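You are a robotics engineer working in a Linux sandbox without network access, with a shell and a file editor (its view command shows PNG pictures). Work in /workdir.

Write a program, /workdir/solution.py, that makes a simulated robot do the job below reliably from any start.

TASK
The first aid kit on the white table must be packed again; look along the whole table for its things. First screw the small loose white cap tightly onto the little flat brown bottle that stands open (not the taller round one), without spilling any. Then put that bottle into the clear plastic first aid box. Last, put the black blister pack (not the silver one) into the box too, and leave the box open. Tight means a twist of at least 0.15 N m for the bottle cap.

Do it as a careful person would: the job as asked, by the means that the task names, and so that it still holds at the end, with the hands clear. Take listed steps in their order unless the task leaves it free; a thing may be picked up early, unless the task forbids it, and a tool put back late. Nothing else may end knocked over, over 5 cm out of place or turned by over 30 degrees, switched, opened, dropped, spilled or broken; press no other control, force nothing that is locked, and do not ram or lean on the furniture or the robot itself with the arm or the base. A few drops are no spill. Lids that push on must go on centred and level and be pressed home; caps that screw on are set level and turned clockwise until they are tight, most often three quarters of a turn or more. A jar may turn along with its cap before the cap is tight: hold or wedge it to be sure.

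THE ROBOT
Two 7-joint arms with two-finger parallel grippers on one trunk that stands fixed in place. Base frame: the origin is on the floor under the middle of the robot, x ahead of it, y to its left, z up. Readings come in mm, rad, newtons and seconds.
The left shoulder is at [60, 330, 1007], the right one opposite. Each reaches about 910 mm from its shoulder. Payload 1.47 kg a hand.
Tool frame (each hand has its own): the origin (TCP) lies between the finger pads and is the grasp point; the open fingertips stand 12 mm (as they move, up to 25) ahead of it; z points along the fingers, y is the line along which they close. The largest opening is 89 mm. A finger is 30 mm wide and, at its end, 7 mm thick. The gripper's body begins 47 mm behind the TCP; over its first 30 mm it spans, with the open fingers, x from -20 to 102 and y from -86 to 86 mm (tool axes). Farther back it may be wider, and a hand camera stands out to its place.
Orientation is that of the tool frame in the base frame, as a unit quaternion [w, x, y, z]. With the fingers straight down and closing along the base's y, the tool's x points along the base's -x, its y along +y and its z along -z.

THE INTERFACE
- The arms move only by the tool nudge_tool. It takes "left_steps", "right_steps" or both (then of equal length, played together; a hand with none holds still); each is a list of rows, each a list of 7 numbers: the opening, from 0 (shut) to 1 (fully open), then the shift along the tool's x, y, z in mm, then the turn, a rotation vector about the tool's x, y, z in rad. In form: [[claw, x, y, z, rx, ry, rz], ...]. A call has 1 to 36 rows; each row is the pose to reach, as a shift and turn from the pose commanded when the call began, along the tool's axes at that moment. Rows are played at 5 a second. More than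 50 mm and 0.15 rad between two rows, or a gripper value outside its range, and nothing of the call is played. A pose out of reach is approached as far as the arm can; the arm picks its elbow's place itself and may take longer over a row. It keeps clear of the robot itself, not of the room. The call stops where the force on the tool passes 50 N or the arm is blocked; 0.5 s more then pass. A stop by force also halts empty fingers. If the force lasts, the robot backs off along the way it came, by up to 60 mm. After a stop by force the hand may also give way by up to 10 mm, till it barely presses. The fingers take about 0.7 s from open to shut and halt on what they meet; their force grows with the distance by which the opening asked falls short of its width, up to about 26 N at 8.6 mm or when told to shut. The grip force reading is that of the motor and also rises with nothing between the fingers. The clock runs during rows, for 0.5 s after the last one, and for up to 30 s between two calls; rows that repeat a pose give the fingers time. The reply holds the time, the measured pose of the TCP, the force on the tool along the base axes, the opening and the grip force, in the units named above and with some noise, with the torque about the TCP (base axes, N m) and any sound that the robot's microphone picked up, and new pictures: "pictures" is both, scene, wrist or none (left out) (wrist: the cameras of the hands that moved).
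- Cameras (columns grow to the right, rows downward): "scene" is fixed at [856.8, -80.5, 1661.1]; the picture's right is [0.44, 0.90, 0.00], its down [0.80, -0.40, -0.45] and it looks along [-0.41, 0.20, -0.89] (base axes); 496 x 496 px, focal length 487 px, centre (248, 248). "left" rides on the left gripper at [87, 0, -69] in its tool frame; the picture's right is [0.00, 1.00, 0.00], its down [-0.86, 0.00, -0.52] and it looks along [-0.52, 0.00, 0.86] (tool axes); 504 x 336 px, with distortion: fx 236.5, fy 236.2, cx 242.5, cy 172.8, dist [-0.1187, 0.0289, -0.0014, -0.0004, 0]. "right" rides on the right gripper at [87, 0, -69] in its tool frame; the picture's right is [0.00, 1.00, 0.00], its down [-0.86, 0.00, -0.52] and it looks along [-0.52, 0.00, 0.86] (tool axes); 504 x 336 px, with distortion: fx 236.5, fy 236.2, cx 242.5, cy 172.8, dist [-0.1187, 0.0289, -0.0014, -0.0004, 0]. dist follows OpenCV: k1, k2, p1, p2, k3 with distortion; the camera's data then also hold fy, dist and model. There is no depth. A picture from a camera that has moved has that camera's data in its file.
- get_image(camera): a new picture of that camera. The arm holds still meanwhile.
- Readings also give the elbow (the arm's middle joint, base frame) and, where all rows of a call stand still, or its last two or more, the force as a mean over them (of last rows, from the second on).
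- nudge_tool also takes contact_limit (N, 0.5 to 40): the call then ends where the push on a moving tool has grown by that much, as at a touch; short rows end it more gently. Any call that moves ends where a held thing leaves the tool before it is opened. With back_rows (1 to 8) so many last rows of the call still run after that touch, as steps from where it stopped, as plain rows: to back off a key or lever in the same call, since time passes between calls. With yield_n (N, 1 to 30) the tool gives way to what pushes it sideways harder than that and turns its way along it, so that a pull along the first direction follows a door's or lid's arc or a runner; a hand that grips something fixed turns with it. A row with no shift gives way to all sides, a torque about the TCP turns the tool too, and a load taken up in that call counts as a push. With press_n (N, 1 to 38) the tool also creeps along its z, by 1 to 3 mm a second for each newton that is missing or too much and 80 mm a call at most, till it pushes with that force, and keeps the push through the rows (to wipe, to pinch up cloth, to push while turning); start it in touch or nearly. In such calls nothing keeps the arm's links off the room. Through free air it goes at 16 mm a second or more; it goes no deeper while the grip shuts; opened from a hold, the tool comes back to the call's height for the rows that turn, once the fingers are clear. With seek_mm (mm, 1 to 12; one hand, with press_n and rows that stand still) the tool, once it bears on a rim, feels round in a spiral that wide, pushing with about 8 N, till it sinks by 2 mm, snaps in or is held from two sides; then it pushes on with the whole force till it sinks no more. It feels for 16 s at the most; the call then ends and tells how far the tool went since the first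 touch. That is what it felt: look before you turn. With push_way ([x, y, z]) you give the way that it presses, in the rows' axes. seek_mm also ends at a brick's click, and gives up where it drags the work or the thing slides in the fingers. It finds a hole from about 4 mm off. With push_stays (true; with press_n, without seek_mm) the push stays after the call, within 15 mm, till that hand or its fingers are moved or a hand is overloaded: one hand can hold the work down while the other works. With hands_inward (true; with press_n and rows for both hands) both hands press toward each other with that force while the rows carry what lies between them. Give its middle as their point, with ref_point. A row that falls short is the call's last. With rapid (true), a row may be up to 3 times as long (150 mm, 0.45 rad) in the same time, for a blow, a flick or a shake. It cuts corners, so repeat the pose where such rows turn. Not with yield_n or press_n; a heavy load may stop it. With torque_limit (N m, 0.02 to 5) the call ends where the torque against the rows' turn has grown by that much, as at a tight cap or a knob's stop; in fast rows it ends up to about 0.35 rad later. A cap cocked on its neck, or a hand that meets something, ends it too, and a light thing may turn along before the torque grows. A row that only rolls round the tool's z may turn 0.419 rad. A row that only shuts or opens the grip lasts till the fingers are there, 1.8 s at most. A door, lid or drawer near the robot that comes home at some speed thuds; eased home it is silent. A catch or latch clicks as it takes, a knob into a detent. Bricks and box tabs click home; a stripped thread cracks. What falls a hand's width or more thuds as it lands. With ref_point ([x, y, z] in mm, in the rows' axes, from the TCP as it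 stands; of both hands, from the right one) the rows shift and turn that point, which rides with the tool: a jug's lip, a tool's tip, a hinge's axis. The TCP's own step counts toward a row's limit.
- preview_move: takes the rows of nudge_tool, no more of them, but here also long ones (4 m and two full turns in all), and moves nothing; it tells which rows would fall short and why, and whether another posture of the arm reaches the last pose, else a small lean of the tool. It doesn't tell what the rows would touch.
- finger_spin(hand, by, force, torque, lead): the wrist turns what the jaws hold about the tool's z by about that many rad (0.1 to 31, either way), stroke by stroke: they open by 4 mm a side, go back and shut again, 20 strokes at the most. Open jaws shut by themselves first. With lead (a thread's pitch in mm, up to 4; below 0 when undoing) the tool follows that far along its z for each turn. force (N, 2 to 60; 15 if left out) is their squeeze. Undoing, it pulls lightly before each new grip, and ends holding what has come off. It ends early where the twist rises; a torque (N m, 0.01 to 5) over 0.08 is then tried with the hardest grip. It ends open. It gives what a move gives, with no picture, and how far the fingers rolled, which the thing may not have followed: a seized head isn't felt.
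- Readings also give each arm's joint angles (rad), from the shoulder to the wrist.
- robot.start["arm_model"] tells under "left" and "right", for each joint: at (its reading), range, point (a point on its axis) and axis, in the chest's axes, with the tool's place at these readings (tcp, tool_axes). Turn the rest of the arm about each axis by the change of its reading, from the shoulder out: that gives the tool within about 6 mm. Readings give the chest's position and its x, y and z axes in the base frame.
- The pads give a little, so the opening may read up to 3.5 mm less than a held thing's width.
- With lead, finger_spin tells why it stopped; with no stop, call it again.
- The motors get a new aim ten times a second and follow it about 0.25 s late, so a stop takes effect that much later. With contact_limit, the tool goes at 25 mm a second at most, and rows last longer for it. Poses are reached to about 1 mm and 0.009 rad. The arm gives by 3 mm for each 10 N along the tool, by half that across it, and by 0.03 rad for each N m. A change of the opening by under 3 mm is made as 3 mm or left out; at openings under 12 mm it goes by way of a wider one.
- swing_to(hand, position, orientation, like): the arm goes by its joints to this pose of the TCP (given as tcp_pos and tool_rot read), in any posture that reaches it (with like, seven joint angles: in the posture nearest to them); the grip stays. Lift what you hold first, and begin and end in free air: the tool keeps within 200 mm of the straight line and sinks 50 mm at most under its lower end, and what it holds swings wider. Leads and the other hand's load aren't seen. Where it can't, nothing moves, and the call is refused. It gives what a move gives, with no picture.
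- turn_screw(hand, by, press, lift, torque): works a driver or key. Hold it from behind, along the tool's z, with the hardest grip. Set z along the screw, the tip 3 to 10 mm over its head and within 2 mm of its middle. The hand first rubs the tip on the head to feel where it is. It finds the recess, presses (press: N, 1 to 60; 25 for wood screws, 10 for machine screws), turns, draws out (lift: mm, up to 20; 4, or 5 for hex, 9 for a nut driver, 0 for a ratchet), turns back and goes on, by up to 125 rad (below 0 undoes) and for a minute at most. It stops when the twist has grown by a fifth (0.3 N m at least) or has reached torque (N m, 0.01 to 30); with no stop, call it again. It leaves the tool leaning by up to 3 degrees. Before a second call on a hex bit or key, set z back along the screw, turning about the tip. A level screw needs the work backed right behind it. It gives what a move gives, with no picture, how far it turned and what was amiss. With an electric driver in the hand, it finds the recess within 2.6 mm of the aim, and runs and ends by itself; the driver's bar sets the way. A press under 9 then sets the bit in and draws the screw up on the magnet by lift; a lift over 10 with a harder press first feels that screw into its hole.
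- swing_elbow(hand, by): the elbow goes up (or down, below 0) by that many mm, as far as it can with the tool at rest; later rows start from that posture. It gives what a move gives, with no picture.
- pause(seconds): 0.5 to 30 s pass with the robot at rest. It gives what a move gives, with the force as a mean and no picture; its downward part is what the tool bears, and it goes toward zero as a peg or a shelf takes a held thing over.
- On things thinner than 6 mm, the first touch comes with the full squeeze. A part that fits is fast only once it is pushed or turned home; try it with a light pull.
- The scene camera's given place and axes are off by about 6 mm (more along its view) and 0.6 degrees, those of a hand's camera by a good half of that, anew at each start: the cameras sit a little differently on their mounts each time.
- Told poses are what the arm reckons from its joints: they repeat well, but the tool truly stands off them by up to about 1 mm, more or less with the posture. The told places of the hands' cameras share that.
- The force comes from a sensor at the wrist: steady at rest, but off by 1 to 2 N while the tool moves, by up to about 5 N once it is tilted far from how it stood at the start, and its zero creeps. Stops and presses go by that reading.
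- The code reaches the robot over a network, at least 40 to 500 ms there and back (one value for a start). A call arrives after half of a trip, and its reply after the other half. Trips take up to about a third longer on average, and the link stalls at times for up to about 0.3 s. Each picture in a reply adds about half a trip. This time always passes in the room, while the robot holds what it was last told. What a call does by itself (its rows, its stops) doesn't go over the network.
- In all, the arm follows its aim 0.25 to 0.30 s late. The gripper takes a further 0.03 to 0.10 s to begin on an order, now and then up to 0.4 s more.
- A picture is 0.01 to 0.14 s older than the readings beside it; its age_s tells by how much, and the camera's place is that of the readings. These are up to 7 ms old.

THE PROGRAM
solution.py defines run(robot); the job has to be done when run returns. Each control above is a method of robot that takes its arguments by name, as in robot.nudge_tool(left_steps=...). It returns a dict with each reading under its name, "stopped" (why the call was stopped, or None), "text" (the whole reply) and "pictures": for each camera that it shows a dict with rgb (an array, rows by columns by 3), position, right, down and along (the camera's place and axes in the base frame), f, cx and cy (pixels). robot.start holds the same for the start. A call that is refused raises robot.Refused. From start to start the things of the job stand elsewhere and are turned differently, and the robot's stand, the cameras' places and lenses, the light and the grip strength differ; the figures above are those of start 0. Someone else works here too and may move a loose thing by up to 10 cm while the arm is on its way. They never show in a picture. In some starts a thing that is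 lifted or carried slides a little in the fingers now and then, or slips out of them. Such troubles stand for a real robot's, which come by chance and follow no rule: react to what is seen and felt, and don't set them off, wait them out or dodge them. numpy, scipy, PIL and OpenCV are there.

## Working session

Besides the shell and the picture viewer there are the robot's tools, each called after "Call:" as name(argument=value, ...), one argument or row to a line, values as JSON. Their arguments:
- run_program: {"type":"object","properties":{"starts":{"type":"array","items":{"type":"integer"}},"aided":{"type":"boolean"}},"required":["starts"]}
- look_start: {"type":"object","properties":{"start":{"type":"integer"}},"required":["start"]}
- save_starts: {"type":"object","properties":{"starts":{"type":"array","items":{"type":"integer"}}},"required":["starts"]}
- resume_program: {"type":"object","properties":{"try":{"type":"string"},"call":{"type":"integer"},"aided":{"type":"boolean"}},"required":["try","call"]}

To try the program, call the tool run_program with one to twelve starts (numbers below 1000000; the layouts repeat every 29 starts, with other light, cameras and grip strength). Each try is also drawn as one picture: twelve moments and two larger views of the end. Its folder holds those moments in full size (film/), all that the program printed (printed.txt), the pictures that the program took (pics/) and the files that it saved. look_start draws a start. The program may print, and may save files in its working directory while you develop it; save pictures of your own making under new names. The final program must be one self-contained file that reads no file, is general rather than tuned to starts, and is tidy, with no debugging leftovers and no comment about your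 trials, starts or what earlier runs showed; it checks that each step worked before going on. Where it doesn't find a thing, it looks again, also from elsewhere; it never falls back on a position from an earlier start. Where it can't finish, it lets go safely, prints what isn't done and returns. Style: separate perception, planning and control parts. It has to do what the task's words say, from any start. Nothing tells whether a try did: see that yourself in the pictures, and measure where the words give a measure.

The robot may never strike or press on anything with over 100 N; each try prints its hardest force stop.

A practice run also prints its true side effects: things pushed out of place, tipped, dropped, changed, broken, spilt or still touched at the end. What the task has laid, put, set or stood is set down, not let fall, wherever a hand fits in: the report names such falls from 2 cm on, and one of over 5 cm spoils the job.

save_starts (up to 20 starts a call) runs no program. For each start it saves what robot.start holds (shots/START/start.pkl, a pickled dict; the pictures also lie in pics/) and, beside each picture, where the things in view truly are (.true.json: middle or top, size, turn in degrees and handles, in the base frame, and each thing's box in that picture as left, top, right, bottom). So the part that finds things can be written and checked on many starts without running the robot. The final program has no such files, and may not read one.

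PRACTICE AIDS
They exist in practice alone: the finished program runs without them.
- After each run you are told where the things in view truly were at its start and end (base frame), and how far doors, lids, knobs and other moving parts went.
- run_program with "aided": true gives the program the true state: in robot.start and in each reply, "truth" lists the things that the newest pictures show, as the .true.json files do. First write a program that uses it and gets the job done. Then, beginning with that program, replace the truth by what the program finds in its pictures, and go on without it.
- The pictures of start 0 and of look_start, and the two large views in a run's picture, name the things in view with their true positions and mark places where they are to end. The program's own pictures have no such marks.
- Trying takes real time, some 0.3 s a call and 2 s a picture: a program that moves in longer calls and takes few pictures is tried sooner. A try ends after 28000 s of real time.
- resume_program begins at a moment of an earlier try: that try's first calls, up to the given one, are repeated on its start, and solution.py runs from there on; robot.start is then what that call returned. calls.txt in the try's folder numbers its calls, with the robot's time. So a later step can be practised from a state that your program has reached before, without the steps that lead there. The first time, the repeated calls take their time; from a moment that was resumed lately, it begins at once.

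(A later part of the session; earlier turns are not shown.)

```bash
cd /workdir; python3 - <<'E'
import pickle, json
import numpy as np
for i in range(40):
    s=pickle.load(open(f'shots/{i}/start.pkl','rb'))
    th={}
    for c in ['scene','left','right']:
        for t in json.load(open(f'shots/{i}/pics/000_{c}.true.json'))['things']:
            th[(t['name'],tuple(t['centre']))]=t
    print(i, s['left_tcp_pos'], s['right_tcp_pos'], s['chest position'], s['pictures']['scene']['position'])
    for k,t in sorted(th.items()):
        if t['name'] in('contents list','first aid lid'): continue
        print('    ',t['name'],t['centre'],t.get('size'),t.get('yaw'),t.get('tilt'),t.get('foot_top_z'))
E
```

```text
0 [424.8, 262.1, 1027.0] [424.3, -184.7, 1054.1] [0.0, -0.0, 1007.1] [ 856.8  -80.5 1661.1]
     antiseptic bottle [640.0, -48.0, 773.0] [52.0, 28.0, 87.0] -103.0 0 [730.0, 817.0]
     blister pack [592.0, 322.0, 732.0] [64.0, 59.0, 4.0] -7.0 0 [730.0, 734.0]
     blister pack [695.0, -310.0, 732.0] [64.0, 59.0, 4.0] 14.0 0 [730.0, 734.0]
     bottle cap [610.0, -110.0, 737.0] [23.0, 23.0, 14.0] 0.0 0 [730.0, 744.0]
     cotton wool roll [737.0, 288.0, 753.0] None None None None
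     first aid box [736.0, 211.0, 770.0] [162.0, 240.0, 74.0] 1.0 0 [733.0, 807.0]
     gauze bandage [694.0, 217.0, 751.0] None None None None
     surgical tape roll [689.0, 130.0, 757.0] [42.0, 42.0, 25.0] 90.0 90 [727.0, 786.0]
1 [345.0, 185.9, 1126.3] [381.1, -89.1, 1075.1] [0.0, -0.0, 1007.1] [ 616.6  458.5 1683.8]
     antiseptic bottle [540.0, -3.0, 773.0] [52.0, 28.0, 87.0] 58.0 0 [730.0, 817.0]
     blister pack [533.0, 423.0, 732.0] [64.0, 59.0, 4.0] -47.0 0 [730.0, 734.0]
     bottle cap [560.0, -60.0, 737.0] [23.0, 23.0, 14.0] 0.0 0 [730.0, 744.0]
     first aid box [686.0, 261.0, 770.0] [162.0, 240.0, 74.0] 1.0 0 [733.0, 807.0]
2 [442.8, 405.2, 1126.9] [450.9, -101.4, 1036.7] [-0.0, 0.2, 1006.9] [ 879.   224.7 1737.2]
     antiseptic bottle [536.0, 169.0, 773.0] [52.0, 28.0, 87.0] -73.0 0 [730.0, 817.0]
     blister pack [695.0, -310.0, 732.0] [64.0, 59.0, 4.0] 14.0 0 [730.0, 734.0]
     blister pack [716.0, 421.0, 732.0] [64.0, 59.0, 4.0] 146.0 0 [730.0, 734.0]
     bottle cap [610.0, -110.0, 737.0] [23.0, 23.0, 14.0] 0.0 0 [730.0, 744.0]
     first aid box [736.0, 211.0, 770.0] [162.0, 240.0, 74.0] 1.0 0 [733.0, 807.0]
     surgical tape roll [689.0, 130.0, 757.0] [42.0, 42.0, 25.0] 90.0 90 [727.0, 786.0]
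3 [357.1, 160.8, 1089.3] [443.6, -130.8, 1029.0] [0.1, 0.1, 1006.9] [ 394.7  341.7 1739.5]
     antiseptic bottle [552.0, -126.0, 773.0] [52.0, 28.0, 87.0] -121.0 0 [730.0, 817.0]
     blister pack [590.0, 397.0, 732.0] [64.0, 59.0, 4.0] 82.0 0 [730.0, 734.0]
     blister pack [695.0, -310.0, 732.0] [64.0, 59.0, 4.0] 14.0 0 [730.0, 734.0]
     bottle cap [610.0, -110.0, 737.0] [23.0, 23.0, 14.0] 0.0 0 [730.0, 744.0]
     first aid box [736.0, 211.0, 770.0] [162.0, 240.0, 74.0] 1.0 0 [733.0, 807.0]
4 [383.3, 258.2, 1103.7] [364.5, -142.2, 1112.4] [0.1, 0.0, 1006.9] [ 560.1  297.6 1718.6]
     antiseptic bottle [746.0, -43.0, 773.0] [52.0, 28.0, 87.0] -75.0 0 [730.0, 817.0]
     blister pack [456.0, 392.0, 732.0] [64.0, 59.0, 4.0] 88.0 0 [730.0, 734.0]
     bottle cap [510.0, -110.0, 737.0] [23.0, 23.0, 14.0] 0.0 0 [730.0, 744.0]
     cotton wool roll [637.0, 288.0, 753.0] None None None None
     first aid box [636.0, 211.0, 770.0] [162.0, 240.0, 74.0] 1.0 0 [733.0, 807.0]
     gauze bandage [594.0, 217.0, 751.0] None None None None
     surgical tape roll [589.0, 130.0, 757.0] [42.0, 42.0, 25.0] 90.0 90 [727.0, 786.0]
5 [462.8, 338.3, 1020.0] [461.3, -40.1, 1036.3] [-0.2, -0.2, 1007.0] [ 770.6   94.3 1697.8]
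     antiseptic bottle [531.0, 176.0, 773.0] [52.0, 28.0, 87.0] 154.0 0 [730.0, 817.0]
     blister pack [525.0, 262.0, 732.0] [64.0, 59.0, 4.0] -150.0 0 [730.0, 734.0]
     blister pack [645.0, -310.0, 732.0] [64.0, 59.0, 4.0] 14.0 0 [730.0, 734.0]
     bottle cap [560.0, -110.0, 737.0] [23.0, 23.0, 14.0] 0.0 0 [730.0, 744.0]
     cotton wool roll [687.0, 288.0, 753.0] None None None None
     crepe bandage [730.0, 48.0, 750.0] None None None None
     first aid box [686.0, 211.0, 770.0] [162.0, 240.0, 74.0] 1.0 0 [733.0, 807.0]
     gauze bandage [644.0, 217.0, 751.0] None None None None
     surgical tape roll [639.0, 130.0, 757.0] [42.0, 42.0, 25.0] 90.0 90 [727.0, 786.0]
     wipe sachet [794.0, 307.0, 732.0] None None None None
6 [363.2, 147.2, 1126.5] [431.3, -167.8, 1055.5] [-0.3, 0.2, 1006.8] [ 647.9  143.8 1734.1]
     antiseptic bottle [679.0, -9.0, 773.0] [52.0, 28.0, 87.0] 52.0 0 [730.0, 817.0]
     blister pack [591.0, 240.0, 732.0] [64.0, 59.0, 4.0] 69.0 0 [730.0, 734.0]
     blister pack [695.0, -310.0, 732.0] [64.0, 59.0, 4.0] 14.0 0 [730.0, 734.0]
     bottle cap [610.0, -110.0, 737.0] [23.0, 23.0, 14.0] 0.0 0 [730.0, 744.0]
     first aid box [736.0, 211.0, 770.0] [162.0, 240.0, 74.0] 1.0 0 [733.0, 807.0]
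7 [376.1, 108.8, 1081.8] [433.1, -162.7, 1047.0] [0.1, -0.1, 1007.0] [ 792.1  201.2 1695.2]
     Monday lid [722.0, -322.0, 754.0] None None None None
     antiseptic bottle [540.0, -202.0, 773.0] [52.0, 28.0, 87.0] -127.0 0 [730.0, 817.0]
     blister pack [495.0, 320.0, 732.0] [64.0, 59.0, 4.0] -126.0 0 [730.0, 734.0]
     blister pack [645.0, -310.0, 732.0] [64.0, 59.0, 4.0] 14.0 0 [730.0, 734.0]
     bottle cap [560.0, -110.0, 737.0] [23.0, 23.0, 14.0] 0.0 0 [730.0, 744.0]
     first aid box [686.0, 211.0, 770.0] [162.0, 240.0, 74.0] 1.0 0 [733.0, 807.0]
     gauze bandage [644.0, 217.0, 751.0] None None None None
     surgical tape roll [639.0, 130.0, 757.0] [42.0, 42.0, 25.0] 90.0 90 [727.0, 786.0]
     tweezer arm [657.0, -391.0, 735.0] None None None None
8 [466.8, 357.7, 1082.9] [544.2, -20.5, 1028.2] [-0.2, 0.0, 1007.1] [ 847.3   93.8 1725.6]
     antiseptic bottle [599.0, 179.0, 773.0] [52.0, 28.0, 87.0] 52.0 0 [730.0, 817.0]
     blister pack [686.0, 426.0, 732.0] [64.0, 59.0, 4.0] -62.0 0 [730.0, 734.0]
     bottle cap [660.0, -110.0, 737.0] [23.0, 23.0, 14.0] 0.0 0 [730.0, 744.0]
     crepe bandage [830.0, 48.0, 750.0] None None None None
     first aid box [786.0, 211.0, 770.0] [162.0, 240.0, 74.0] 1.0 0 [733.0, 807.0]
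     gauze bandage [744.0, 217.0, 751.0] None None None None
     surgical tape roll [739.0, 130.0, 757.0] [42.0, 42.0, 25.0] 90.0 90 [727.0, 786.0]
9 [359.1, 157.8, 1124.0] [351.5, -604.7, 1099.4] [0.1, -0.0, 1006.9] [ 621.   -97.2 1904. ]
     antiseptic bottle [632.0, -173.0, 773.0] [52.0, 28.0, 87.0] -13.0 0 [730.0, 817.0]
     blister pack [363.0, 403.0, 732.0] [64.0, 59.0, 4.0] 61.0 0 [730.0, 734.0]
     cotton wool roll [537.0, 288.0, 753.0] None None None None
     digital thermometer [612.0, -629.0, 736.0] [185.0, 24.0, 13.0] 2.0 0 [730.0, 743.0]
     first aid box [536.0, 211.0, 770.0] [162.0, 240.0, 74.0] 1.0 0 [733.0, 807.0]
     gauze bandage [494.0, 217.0, 751.0] None None None None
     hand gel pump bottle [360.0, -615.0, 818.0] [72.0, 72.0, 177.0] 100.0 0 [730.0, 907.0]
     hand gel pump bottle pump [362.0, -625.0, 928.0] None None None None
     inspection card [455.0, -485.0, 730.0] None None None None
     lid [360.0, -720.0, 940.0] [32.0, 32.0, 13.0] 100.0 0 [933.0, 946.0]
     lid [455.0, -590.0, 859.0] [33.0, 33.0, 20.0] 80.0 0 [849.0, 869.0]
     medicine bottle [455.0, -590.0, 798.0] [54.0, 54.0, 136.0] 80.0 0 [730.0, 866.0]
     rubber stamp [350.0, -525.0, 769.0] [62.0, 32.0, 78.0] 80.0 0 [730.0, 808.0]
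     surgical tape roll [489.0, 130.0, 757.0] [42.0, 42.0, 25.0] 90.0 90 [727.0, 786.0]
     tumbler [450.0, -700.0, 776.0] [80.0, 78.0, 92.0] 0.0 0 [730.0, 822.0]
     water bottle [360.0, -720.0, 836.0] [64.0, 64.0, 213.0] 100.0 0 [730.0, 943.0]
10 [358.5, 292.3, 1125.7] [387.4, -56.7, 1097.4] [0.1, 0.0, 1007.2] [ 708.3  304.9 1754.8]
     antiseptic bottle [589.0, 45.0, 773.0] [52.0, 28.0, 87.0] 63.0 0 [730.0, 817.0]
     blister pack [686.0, 478.0, 732.0] [64.0, 59.0, 4.0] -67.0 0 [730.0, 734.0]
     first aid box [786.0, 261.0, 770.0] [162.0, 240.0, 74.0] 1.0 0 [733.0, 807.0]
11 [461.3, 313.7, 1039.1] [387.1, -59.5, 1066.2] [0.0, -0.0, 1007.3] [ 617.7  146.9 1719.8]
     antiseptic bottle [546.0, 108.0, 773.0] [52.0, 28.0, 87.0] 72.0 0 [730.0, 817.0]
     blister pack [582.0, 365.0, 732.0] [64.0, 59.0, 4.0] 117.0 0 [730.0, 734.0]
     bottle cap [610.0, -110.0, 737.0] [23.0, 23.0, 14.0] 0.0 0 [730.0, 744.0]
     cotton wool roll [737.0, 288.0, 753.0] None None None None
     first aid box [736.0, 211.0, 770.0] [162.0, 240.0, 74.0] 1.0 0 [733.0, 807.0]
     gauze bandage [694.0, 217.0, 751.0] None None None None
     surgical tape roll [689.0, 130.0, 757.0] [42.0, 42.0, 25.0] 90.0 90 [727.0, 786.0]
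12 [407.7, 276.2, 1091.4] [547.3, -44.7, 1023.4] [0.1, 0.1, 1007.1] [ 785.4 -140.9 2016.8]
     Monday lid [672.0, -322.0, 754.0] None None None None
     Tuesday lid [698.0, -321.0, 754.0] None None None None
     Wednesday lid [724.0, -320.0, 754.0] None None None None
     antiseptic bottle [518.0, 123.0, 773.0] [52.0, 28.0, 87.0] 92.0 0 [730.0, 817.0]
     blister pack [455.0, 396.0, 732.0] [64.0, 59.0, 4.0] 61.0 0 [730.0, 734.0]
     blister pack [595.0, -310.0, 732.0] [64.0, 59.0, 4.0] 14.0 0 [730.0, 734.0]
     bottle cap [510.0, -110.0, 737.0] [23.0, 23.0, 14.0] 0.0 0 [730.0, 744.0]
     cotton wool roll [637.0, 288.0, 753.0] None None None None
     crepe bandage [680.0, 48.0, 750.0] None None None None
     first aid box [636.0, 211.0, 770.0] [162.0, 240.0, 74.0] 1.0 0 [733.0, 807.0]
     gauze bandage [594.0, 217.0, 751.0] None None None None
     gauze swab [793.0, 136.0, 732.0] None None None None
     plaster strip [768.0, 172.0, 731.0] None None None None
     surgical tape roll [589.0, 130.0, 757.0] [42.0, 42.0, 25.0] 90.0 90 [727.0, 786.0]
13 [357.2, 159.4, 1100.3] [365.9, -139.8, 1106.6] [-0.0, -0.2, 1007.0] [ 817.5  311.2 1667. ]
     antiseptic bottle [634.0, -39.0, 773.0] [52.0, 28.0, 87.0] -149.0 0 [730.0, 817.0]
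     blister pack [572.0, 307.0, 732.0] [64.0, 59.0, 4.0] 116.0 0 [730.0, 734.0]
     bottle cap [610.0, -110.0, 737.0] [23.0, 23.0, 14.0] 0.0 0 [730.0, 744.0]
     first aid box [736.0, 211.0, 770.0] [162.0, 240.0, 74.0] 1.0 0 [733.0, 807.0]
14 [374.8, 113.0, 1083.7] [336.1, -619.7, 1023.5] [0.0, 0.1, 1007.1] [ 881.3 -327.2 1883.6]
     antiseptic bottle [738.0, -235.0, 773.0] [52.0, 28.0, 87.0] 69.0 0 [730.0, 817.0]
     blister pack [607.0, 347.0, 732.0] [64.0, 59.0, 4.0] 152.0 0 [730.0, 734.0]
     first aid box [786.0, 211.0, 770.0] [162.0, 240.0, 74.0] 1.0 0 [733.0, 807.0]
     hand gel pump bottle [610.0, -615.0, 818.0] [72.0, 72.0, 177.0] 100.0 0 [730.0, 907.0]
     hand gel pump bottle pump [612.0, -625.0, 928.0] None None None None
     lid [610.0, -720.0, 940.0] [32.0, 32.0, 13.0] 100.0 0 [933.0, 946.0]
     lid [705.0, -590.0, 859.0] [33.0, 33.0, 20.0] 80.0 0 [849.0, 869.0]
     medicine bottle [705.0, -590.0, 798.0] [54.0, 54.0, 136.0] 80.0 0 [730.0, 866.0]
     rubber stamp [600.0, -525.0, 769.0] [62.0, 32.0, 78.0] 80.0 0 [730.0, 808.0]
     water bottle [610.0, -720.0, 836.0] [64.0, 64.0, 213.0] 100.0 0 [730.0, 943.0]
15 [460.5, 413.1, 1050.0] [488.8, -88.3, 1111.6] [-0.1, -0.1, 1007.0] [ 880.3  153.7 1680. ]
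     antiseptic bottle [595.0, 226.0, 773.0] [52.0, 28.0, 87.0] -52.0 0 [730.0, 817.0]
     blister pack [556.0, 392.0, 732.0] [64.0, 59.0, 4.0] -113.0 0 [730.0, 734.0]
     bottle cap [610.0, -110.0, 737.0] [23.0, 23.0, 14.0] 0.0 0 [730.0, 744.0]
     cotton wool roll [737.0, 288.0, 753.0] None None None None
     first aid box [736.0, 211.0, 770.0] [162.0, 240.0, 74.0] 1.0 0 [733.0, 807.0]
     gauze bandage [694.0, 217.0, 751.0] None None None None
16 [409.4, 216.4, 1025.7] [364.5, -143.4, 1097.7] [-0.0, -0.2, 1007.1] [ 786.4  374.1 1685.9]
     antiseptic bottle [749.0, 31.0, 773.0] [52.0, 28.0, 87.0] 121.0 0 [730.0, 817.0]
     blister pack [623.0, 302.0, 732.0] [64.0, 59.0, 4.0] 176.0 0 [730.0, 734.0]
     first aid box [786.0, 211.0, 770.0] [162.0, 240.0, 74.0] 1.0 0 [733.0, 807.0]
     gauze bandage [744.0, 217.0, 751.0] None None None None
     surgical tape roll [739.0, 130.0, 757.0] [42.0, 42.0, 25.0] 90.0 90 [727.0, 786.0]
17 [382.1, 261.0, 1095.6] [385.6, -67.9, 1083.2] [0.1, -0.2, 1007.0] [ 873.4  297.8 1657.1]
     antiseptic bottle [624.0, 152.0, 773.0] [52.0, 28.0, 87.0] -146.0 0 [730.0, 817.0]
     blister pack [617.0, 334.0, 732.0] [64.0, 59.0, 4.0] 137.0 0 [730.0, 734.0]
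     bottle cap [660.0, -110.0, 737.0] [23.0, 23.0, 14.0] 0.0 0 [730.0, 744.0]
     first aid box [786.0, 211.0, 770.0] [162.0, 240.0, 74.0] 1.0 0 [733.0, 807.0]
18 [360.7, 289.9, 1110.8] [390.2, -35.0, 1076.4] [0.1, -0.0, 1007.1] [ 567.3  138.4 1729.7]
     antiseptic bottle [535.0, 202.0, 773.0] [52.0, 28.0, 87.0] -142.0 0 [730.0, 817.0]
     blister pack [488.0, 377.0, 732.0] [64.0, 59.0, 4.0] -151.0 0 [730.0, 734.0]
     bottle cap [560.0, -110.0, 737.0] [23.0, 23.0, 14.0] 0.0 0 [730.0, 744.0]
     first aid box [686.0, 211.0, 770.0] [162.0, 240.0, 74.0] 1.0 0 [733.0, 807.0]
     surgical tape roll [639.0, 130.0, 757.0] [42.0, 42.0, 25.0] 90.0 90 [727.0, 786.0]
19 [425.4, 180.4, 1018.4] [407.9, -218.6, 1030.7] [0.1, -0.1, 1006.8] [ 620.   264.2 1724.8]
     antiseptic bottle [726.0, -223.0, 773.0] [52.0, 28.0, 87.0] 144.0 0 [730.0, 817.0]
     blister pack [578.0, 331.0, 732.0] [64.0, 59.0, 4.0] -171.0 0 [730.0, 734.0]
     blister pack [695.0, -310.0, 732.0] [64.0, 59.0, 4.0] 14.0 0 [730.0, 734.0]
     bottle cap [610.0, -110.0, 737.0] [23.0, 23.0, 14.0] 0.0 0 [730.0, 744.0]
     cotton wool roll [737.0, 288.0, 753.0] None None None None
     first aid box [736.0, 211.0, 770.0] [162.0, 240.0, 74.0] 1.0 0 [733.0, 807.0]
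     gauze bandage [694.0, 217.0, 751.0] None None None None
     rubber stamp [550.0, -525.0, 769.0] [62.0, 32.0, 78.0] 80.0 0 [730.0, 808.0]
     surgical tape roll [689.0, 130.0, 757.0] [42.0, 42.0, 25.0] 90.0 90 [727.0, 786.0]
20 [413.4, 419.8, 1067.3] [462.3, -20.1, 1021.5] [0.1, -0.1, 1007.0] [ 906.1  198.3 1702.9]
     antiseptic bottle [612.0, 219.0, 773.0] [52.0, 28.0, 87.0] 109.0 0 [730.0, 817.0]
     blister pack [625.0, 451.0, 732.0] [64.0, 59.0, 4.0] -67.0 0 [730.0, 734.0]
     blister pack [695.0, -260.0, 732.0] [64.0, 59.0, 4.0] 14.0 0 [730.0, 734.0]
     bottle cap [610.0, -60.0, 737.0] [23.0, 23.0, 14.0] 0.0 0 [730.0, 744.0]
     crepe bandage [780.0, 98.0, 750.0] None None None None
     first aid box [736.0, 261.0, 770.0] [162.0, 240.0, 74.0] 1.0 0 [733.0, 807.0]
     surgical tape roll [689.0, 180.0, 757.0] [42.0, 42.0, 25.0] 90.0 90 [727.0, 786.0]
21 [429.1, 173.4, 1033.6] [364.7, -141.2, 1077.2] [-0.1, 0.1, 1007.0] [ 731.4    7.1 1703.6]
     antiseptic bottle [784.0, -26.0, 773.0] [52.0, 28.0, 87.0] -120.0 0 [730.0, 817.0]
     blister pack [581.0, 305.0, 732.0] [64.0, 59.0, 4.0] 138.0 0 [730.0, 734.0]
     bottle cap [610.0, -110.0, 737.0] [23.0, 23.0, 14.0] 0.0 0 [730.0, 744.0]
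     cotton wool roll [737.0, 288.0, 753.0] None None None None
     first aid box [736.0, 211.0, 770.0] [162.0, 240.0, 74.0] 1.0 0 [733.0, 807.0]
     gauze bandage [694.0, 217.0, 751.0] None None None None
     surgical tape roll [689.0, 130.0, 757.0] [42.0, 42.0, 25.0] 90.0 90 [727.0, 786.0]
22 [397.3, 236.9, 1089.8] [386.6, -65.8, 1112.6] [-0.0, -0.1, 1006.9] [ 657.8  375.9 1674.3]
     antiseptic bottle [524.0, 96.0, 773.0] [52.0, 28.0, 87.0] 19.0 0 [730.0, 817.0]
     blister pack [503.0, 374.0, 732.0] [64.0, 59.0, 4.0] 124.0 0 [730.0, 734.0]
     bottle cap [560.0, -110.0, 737.0] [23.0, 23.0, 14.0] 0.0 0 [730.0, 744.0]
     cotton wool roll [687.0, 288.0, 753.0] None None None None
     first aid box [686.0, 211.0, 770.0] [162.0, 240.0, 74.0] 1.0 0 [733.0, 807.0]
     gauze bandage [644.0, 217.0, 751.0] None None None None
     surgical tape roll [639.0, 130.0, 757.0] [42.0, 42.0, 25.0] 90.0 90 [727.0, 786.0]
23 [426.6, 179.7, 1050.7] [432.6, -164.1, 1069.0] [-0.1, 0.0, 1007.1] [ 791.3  -95.7 1749.2]
     antiseptic bottle [671.0, -183.0, 773.0] [52.0, 28.0, 87.0] 110.0 0 [730.0, 817.0]
     blister pack [761.0, 398.0, 732.0] [64.0, 59.0, 4.0] -116.0 0 [730.0, 734.0]
     bottle cap [610.0, -110.0, 737.0] [23.0, 23.0, 14.0] 0.0 0 [730.0, 744.0]
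     cotton wool roll [737.0, 288.0, 753.0] None None None None
     first aid box [736.0, 211.0, 770.0] [162.0, 240.0, 74.0] 1.0 0 [733.0, 807.0]
     gauze bandage [694.0, 217.0, 751.0] None None None None
     surgical tape roll [689.0, 130.0, 757.0] [42.0, 42.0, 25.0] 90.0 90 [727.0, 786.0]
24 [369.1, 279.6, 1100.3] [450.5, -106.6, 1046.6] [0.1, -0.1, 1007.1] [ 746.2   60.3 1717. ]
     antiseptic bottle [613.0, 98.0, 773.0] [52.0, 28.0, 87.0] 24.0 0 [730.0, 817.0]
     blister pack [562.0, 302.0, 732.0] [64.0, 59.0, 4.0] -92.0 0 [730.0, 734.0]
     blister pack [695.0, -260.0, 732.0] [64.0, 59.0, 4.0] 14.0 0 [730.0, 734.0]
     bottle cap [610.0, -60.0, 737.0] [23.0, 23.0, 14.0] 0.0 0 [730.0, 744.0]
     first aid box [736.0, 261.0, 770.0] [162.0, 240.0, 74.0] 1.0 0 [733.0, 807.0]
25 [435.3, 415.8, 1082.3] [385.3, -72.3, 1058.5] [0.1, -0.0, 1006.9] [ 707.9  301.7 1713.8]
     antiseptic bottle [559.0, 200.0, 773.0] [52.0, 28.0, 87.0] -1.0 0 [730.0, 817.0]
     blister pack [620.0, 396.0, 732.0] [64.0, 59.0, 4.0] 124.0 0 [730.0, 734.0]
     bottle cap [610.0, -110.0, 737.0] [23.0, 23.0, 14.0] 0.0 0 [730.0, 744.0]
     first aid box [736.0, 211.0, 770.0] [162.0, 240.0, 74.0] 1.0 0 [733.0, 807.0]
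26 [458.6, 340.4, 1044.3] [462.5, -13.1, 1090.7] [-0.0, 0.0, 1007.1] [ 731.4  -15.2 1695.4]
     antiseptic bottle [516.0, 197.0, 773.0] [52.0, 28.0, 87.0] -176.0 0 [730.0, 817.0]
     blister pack [497.0, 378.0, 732.0] [64.0, 59.0, 4.0] 52.0 0 [730.0, 734.0]
     bottle cap [560.0, -110.0, 737.0] [23.0, 23.0, 14.0] 0.0 0 [730.0, 744.0]
     cotton wool roll [687.0, 288.0, 753.0] None None None None
     crepe bandage [730.0, 48.0, 750.0] None None None None
     first aid box [686.0, 211.0, 770.0] [162.0, 240.0, 74.0] 1.0 0 [733.0, 807.0]
     gauze bandage [644.0, 217.0, 751.0] None None None None
     surgical tape roll [639.0, 130.0, 757.0] [42.0, 42.0, 25.0] 90.0 90 [727.0, 786.0]
27 [487.3, 313.5, 1017.9] [508.0, -79.7, 1081.0] [0.1, -0.0, 1007.1] [ 875.7   57.5 1681.3]
     antiseptic bottle [556.0, 139.0, 773.0] [52.0, 28.0, 87.0] -21.0 0 [730.0, 817.0]
     blister pack [582.0, 300.0, 732.0] [64.0, 59.0, 4.0] 178.0 0 [730.0, 734.0]
     bottle cap [610.0, -110.0, 737.0] [23.0, 23.0, 14.0] 0.0 0 [730.0, 744.0]
     cotton wool roll [737.0, 288.0, 753.0] None None None None
     crepe bandage [780.0, 48.0, 750.0] None None None None
     first aid box [736.0, 211.0, 770.0] [162.0, 240.0, 74.0] 1.0 0 [733.0, 807.0]
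     gauze bandage [694.0, 217.0, 751.0] None None None None
     surgical tape roll [689.0, 130.0, 757.0] [42.0, 42.0, 25.0] 90.0 90 [727.0, 786.0]
28 [437.9, 150.1, 1034.1] [365.9, -138.3, 1106.9] [0.1, -0.0, 1007.0] [ 825.8  -78.5 1712.9]
     antiseptic bottle [582.0, -232.0, 773.0] [52.0, 28.0, 87.0] -155.0 0 [730.0, 817.0]
     blister pack [603.0, 391.0, 732.0] [64.0, 59.0, 4.0] -141.0 0 [730.0, 734.0]
     bottle cap [560.0, -110.0, 737.0] [23.0, 23.0, 14.0] 0.0 0 [730.0, 744.0]
     cotton wool roll [687.0, 288.0, 753.0] None None None None
     crepe bandage [730.0, 48.0, 750.0] None None None None
     first aid box [686.0, 211.0, 770.0] [162.0, 240.0, 74.0] 1.0 0 [733.0, 807.0]
     gauze bandage [644.0, 217.0, 751.0] None None None None
     surgical tape roll [639.0, 130.0, 757.0] [42.0, 42.0, 25.0] 90.0 90 [727.0, 786.0]
29 [356.9, 161.6, 1112.3] [367.5, -134.9, 1099.3] [0.0, -0.0, 1007.0] [ 621.6   -4.5 1725.7]
     antiseptic bottle [640.0, -48.0, 773.0] [52.0, 28.0, 87.0] -103.0 0 [730.0, 817.0]
     blister pack [592.0, 322.0, 732.0] [64.0, 59.0, 4.0] -7.0 0 [730.0, 734.0]
     bottle cap [610.0, -110.0, 737.0] [23.0, 23.0, 14.0] 0.0 0 [730.0, 744.0]
     first aid box [736.0, 211.0, 770.0] [162.0, 240.0, 74.0] 1.0 0 [733.0, 807.0]
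30 [361.4, 289.3, 1090.3] [376.1, -109.7, 1082.3] [0.1, -0.1, 1007.1] [ 541.7  228.2 1733.1]
     antiseptic bottle [540.0, -3.0, 773.0] [52.0, 28.0, 87.0] 58.0 0 [730.0, 817.0]
     blister pack [533.0, 423.0, 732.0] [64.0, 59.0, 4.0] -47.0 0 [730.0, 734.0]
     bottle cap [560.0, -60.0, 737.0] [23.0, 23.0, 14.0] 0.0 0 [730.0, 744.0]
     first aid box [686.0, 261.0, 770.0] [162.0, 240.0, 74.0] 1.0 0 [733.0, 807.0]
     gauze bandage [644.0, 267.0, 751.0] None None None None
     surgical tape roll [639.0, 180.0, 757.0] [42.0, 42.0, 25.0] 90.0 90 [727.0, 786.0]
31 [360.0, 290.7, 1116.2] [387.3, -61.7, 1107.6] [0.1, -0.2, 1007.0] [ 891.5  246.6 1721.6]
     antiseptic bottle [536.0, 169.0, 773.0] [52.0, 28.0, 87.0] -73.0 0 [730.0, 817.0]
     blister pack [716.0, 421.0, 732.0] [64.0, 59.0, 4.0] 146.0 0 [730.0, 734.0]
     bottle cap [610.0, -110.0, 737.0] [23.0, 23.0, 14.0] 0.0 0 [730.0, 744.0]
     first aid box [736.0, 211.0, 770.0] [162.0, 240.0, 74.0] 1.0 0 [733.0, 807.0]
32 [364.4, 143.3, 1095.7] [369.1, -130.1, 1097.5] [-0.0, -0.1, 1007.0] [ 351.   318.8 1734.7]
     antiseptic bottle [552.0, -126.0, 773.0] [52.0, 28.0, 87.0] -121.0 0 [730.0, 817.0]
     blister pack [590.0, 397.0, 732.0] [64.0, 59.0, 4.0] 82.0 0 [730.0, 734.0]
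     bottle cap [610.0, -110.0, 737.0] [23.0, 23.0, 14.0] 0.0 0 [730.0, 744.0]
     first aid box [736.0, 211.0, 770.0] [162.0, 240.0, 74.0] 1.0 0 [733.0, 807.0]
33 [396.2, 239.6, 1062.4] [426.0, -180.0, 1019.0] [0.1, 0.1, 1007.0] [ 731.1  167.1 1693.5]
     Monday lid [672.0, -322.0, 754.0] None None None None
     Tuesday lid [698.0, -321.0, 754.0] None None None None
     Wednesday lid [724.0, -320.0, 754.0] None None None None
     antiseptic bottle [746.0, -43.0, 773.0] [52.0, 28.0, 87.0] -75.0 0 [730.0, 817.0]
     blister pack [456.0, 392.0, 732.0] [64.0, 59.0, 4.0] 88.0 0 [730.0, 734.0]
     blister pack [595.0, -310.0, 732.0] [64.0, 59.0, 4.0] 14.0 0 [730.0, 734.0]
     bottle cap [510.0, -110.0, 737.0] [23.0, 23.0, 14.0] 0.0 0 [730.0, 744.0]
     cotton wool roll [637.0, 288.0, 753.0] None None None None
     first aid box [636.0, 211.0, 770.0] [162.0, 240.0, 74.0] 1.0 0 [733.0, 807.0]
     gauze bandage [594.0, 217.0, 751.0] None None None None
     rubber stamp [450.0, -525.0, 769.0] [62.0, 32.0, 78.0] 80.0 0 [730.0, 808.0]
     surgical tape roll [589.0, 130.0, 757.0] [42.0, 42.0, 25.0] 90.0 90 [727.0, 786.0]
     tweezer arm [607.0, -391.0, 735.0] None None None None
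     tweezers [600.0, -390.0, 732.0] [10.0, 90.0, 5.0] 84.0 0 [730.0, 735.0]
34 [372.7, 275.5, 1113.7] [390.6, -28.1, 1096.8] [-0.2, -0.0, 1006.9] [ 800.    49.5 1690.9]
     antiseptic bottle [531.0, 176.0, 773.0] [52.0, 28.0, 87.0] 154.0 0 [730.0, 817.0]
     blister pack [525.0, 262.0, 732.0] [64.0, 59.0, 4.0] -150.0 0 [730.0, 734.0]
     bottle cap [560.0, -110.0, 737.0] [23.0, 23.0, 14.0] 0.0 0 [730.0, 744.0]
     first aid box [686.0, 211.0, 770.0] [162.0, 240.0, 74.0] 1.0 0 [733.0, 807.0]
     surgical tape roll [639.0, 130.0, 757.0] [42.0, 42.0, 25.0] 90.0 90 [727.0, 786.0]
35 [361.5, 148.9, 1111.3] [377.8, -103.1, 1107.9] [0.0, -0.0, 1007.0] [ 773.   -18.3 1689.6]
     antiseptic bottle [679.0, -9.0, 773.0] [52.0, 28.0, 87.0] 52.0 0 [730.0, 817.0]
     blister pack [591.0, 240.0, 732.0] [64.0, 59.0, 4.0] 69.0 0 [730.0, 734.0]
     bottle cap [610.0, -110.0, 737.0] [23.0, 23.0, 14.0] 0.0 0 [730.0, 744.0]
     first aid box [736.0, 211.0, 770.0] [162.0, 240.0, 74.0] 1.0 0 [733.0, 807.0]
36 [439.5, 144.8, 1035.0] [397.5, -236.4, 1111.1] [0.1, -0.1, 1007.1] [ 678.4  240.9 1721.9]
     antiseptic bottle [540.0, -202.0, 773.0] [52.0, 28.0, 87.0] -127.0 0 [730.0, 817.0]
     blister pack [495.0, 320.0, 732.0] [64.0, 59.0, 4.0] -126.0 0 [730.0, 734.0]
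     bottle cap [560.0, -110.0, 737.0] [23.0, 23.0, 14.0] 0.0 0 [730.0, 744.0]
     cotton wool roll [687.0, 288.0, 753.0] None None None None
     crepe bandage [730.0, 48.0, 750.0] None None None None
     first aid box [686.0, 211.0, 770.0] [162.0, 240.0, 74.0] 1.0 0 [733.0, 807.0]
     gauze bandage [644.0, 217.0, 751.0] None None None None
     hand gel pump bottle pump [512.0, -625.0, 928.0] None None None None
     surgical tape roll [639.0, 130.0, 757.0] [42.0, 42.0, 25.0] 90.0 90 [727.0, 786.0]
37 [462.9, 401.1, 1047.7] [388.5, -49.7, 1120.8] [0.1, 0.1, 1006.9] [ 719.   176.2 1758.7]
     antiseptic bottle [599.0, 179.0, 773.0] [52.0, 28.0, 87.0] 52.0 0 [730.0, 817.0]
     blister pack [686.0, 426.0, 732.0] [64.0, 59.0, 4.0] -62.0 0 [730.0, 734.0]
     first aid box [786.0, 211.0, 770.0] [162.0, 240.0, 74.0] 1.0 0 [733.0, 807.0]
     gauze bandage [744.0, 217.0, 751.0] None None None None
38 [437.3, 151.7, 1054.6] [351.6, -604.7, 1093.9] [0.0, -0.1, 1007.0] [ 691.5  255.5 2196.7]
     antiseptic bottle [632.0, -173.0, 773.0] [52.0, 28.0, 87.0] -13.0 0 [730.0, 817.0]
     blister pack [363.0, 403.0, 732.0] [64.0, 59.0, 4.0] 61.0 0 [730.0, 734.0]
     cotton wool roll [537.0, 288.0, 753.0] None None None None
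     crepe bandage [580.0, 48.0, 750.0] None None None None
     first aid box [536.0, 211.0, 770.0] [162.0, 240.0, 74.0] 1.0 0 [733.0, 807.0]
     gauze bandage [494.0, 217.0, 751.0] None None None None
     hand gel pump bottle [360.0, -615.0, 818.0] [72.0, 72.0, 177.0] 100.0 0 [730.0, 907.0]
     hand gel pump bottle pump [362.0, -625.0, 928.0] None None None None
     lid [360.0, -720.0, 940.0] [32.0, 32.0, 13.0] 100.0 0 [933.0, 946.0]
     lid [455.0, -590.0, 859.0] [33.0, 33.0, 20.0] 80.0 0 [849.0, 869.0]
     medicine bottle [455.0, -590.0, 798.0] [54.0, 54.0, 136.0] 80.0 0 [730.0, 866.0]
     rubber stamp [350.0, -525.0, 769.0] [62.0, 32.0, 78.0] 80.0 0 [730.0, 808.0]
     surgical tape roll [489.0, 130.0, 757.0] [42.0, 42.0, 25.0] 90.0 90 [727.0, 786.0]
     tumbler [450.0, -700.0, 776.0] [80.0, 78.0, 92.0] 0.0 0 [730.0, 822.0]
     water bottle [360.0, -720.0, 836.0] [64.0, 64.0, 213.0] 100.0 0 [730.0, 943.0]
39 [410.5, 344.8, 1045.2] [445.1, -125.9, 1032.7] [-0.3, 0.1, 1007.2] [ 974.3   89.6 2045.2]
     antiseptic bottle [589.0, 45.0, 773.0] [52.0, 28.0, 87.0] 63.0 0 [730.0, 817.0]
     blister pack [686.0, 478.0, 732.0] [64.0, 59.0, 4.0] -67.0 0 [730.0, 734.0]
     blister pack [745.0, -260.0, 732.0] [64.0, 59.0, 4.0] 14.0 0 [730.0, 734.0]
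     bottle cap [660.0, -60.0, 737.0] [23.0, 23.0, 14.0] 0.0 0 [730.0, 744.0]
     first aid box [786.0, 261.0, 770.0] [162.0, 240.0, 74.0] 1.0 0 [733.0, 807.0]
```

```bash
cd /workdir; mkdir -p v; python3 - <<'E'
import cv2, numpy as np
for g in range(0,2):
    ims=[cv2.imread(f'shots/{i}/pics/000_scene.png') for i in range(g*6+6,g*6+12)]
    ims=[cv2.resize(im,(600,600),interpolation=cv2.INTER_CUBIC) for im in ims]
    cv2.imwrite(f'v/scene{g}.png',np.vstack([np.hstack(ims[:3]),np.hstack(ims[3:])]))
ims=[]
for i in (5,9,12):
    ims.append(np.hstack([cv2.resize(cv2.imread(f'shots/{i}/pics/000_{c}.png'),None,fx=1.7,fy=1.7,interpolation=cv2.INTER_CUBIC) for c in ('right','left')]))
cv2.imwrite('v/wr.png',np.vstack(ims))
E
```

```text
(no output)
```

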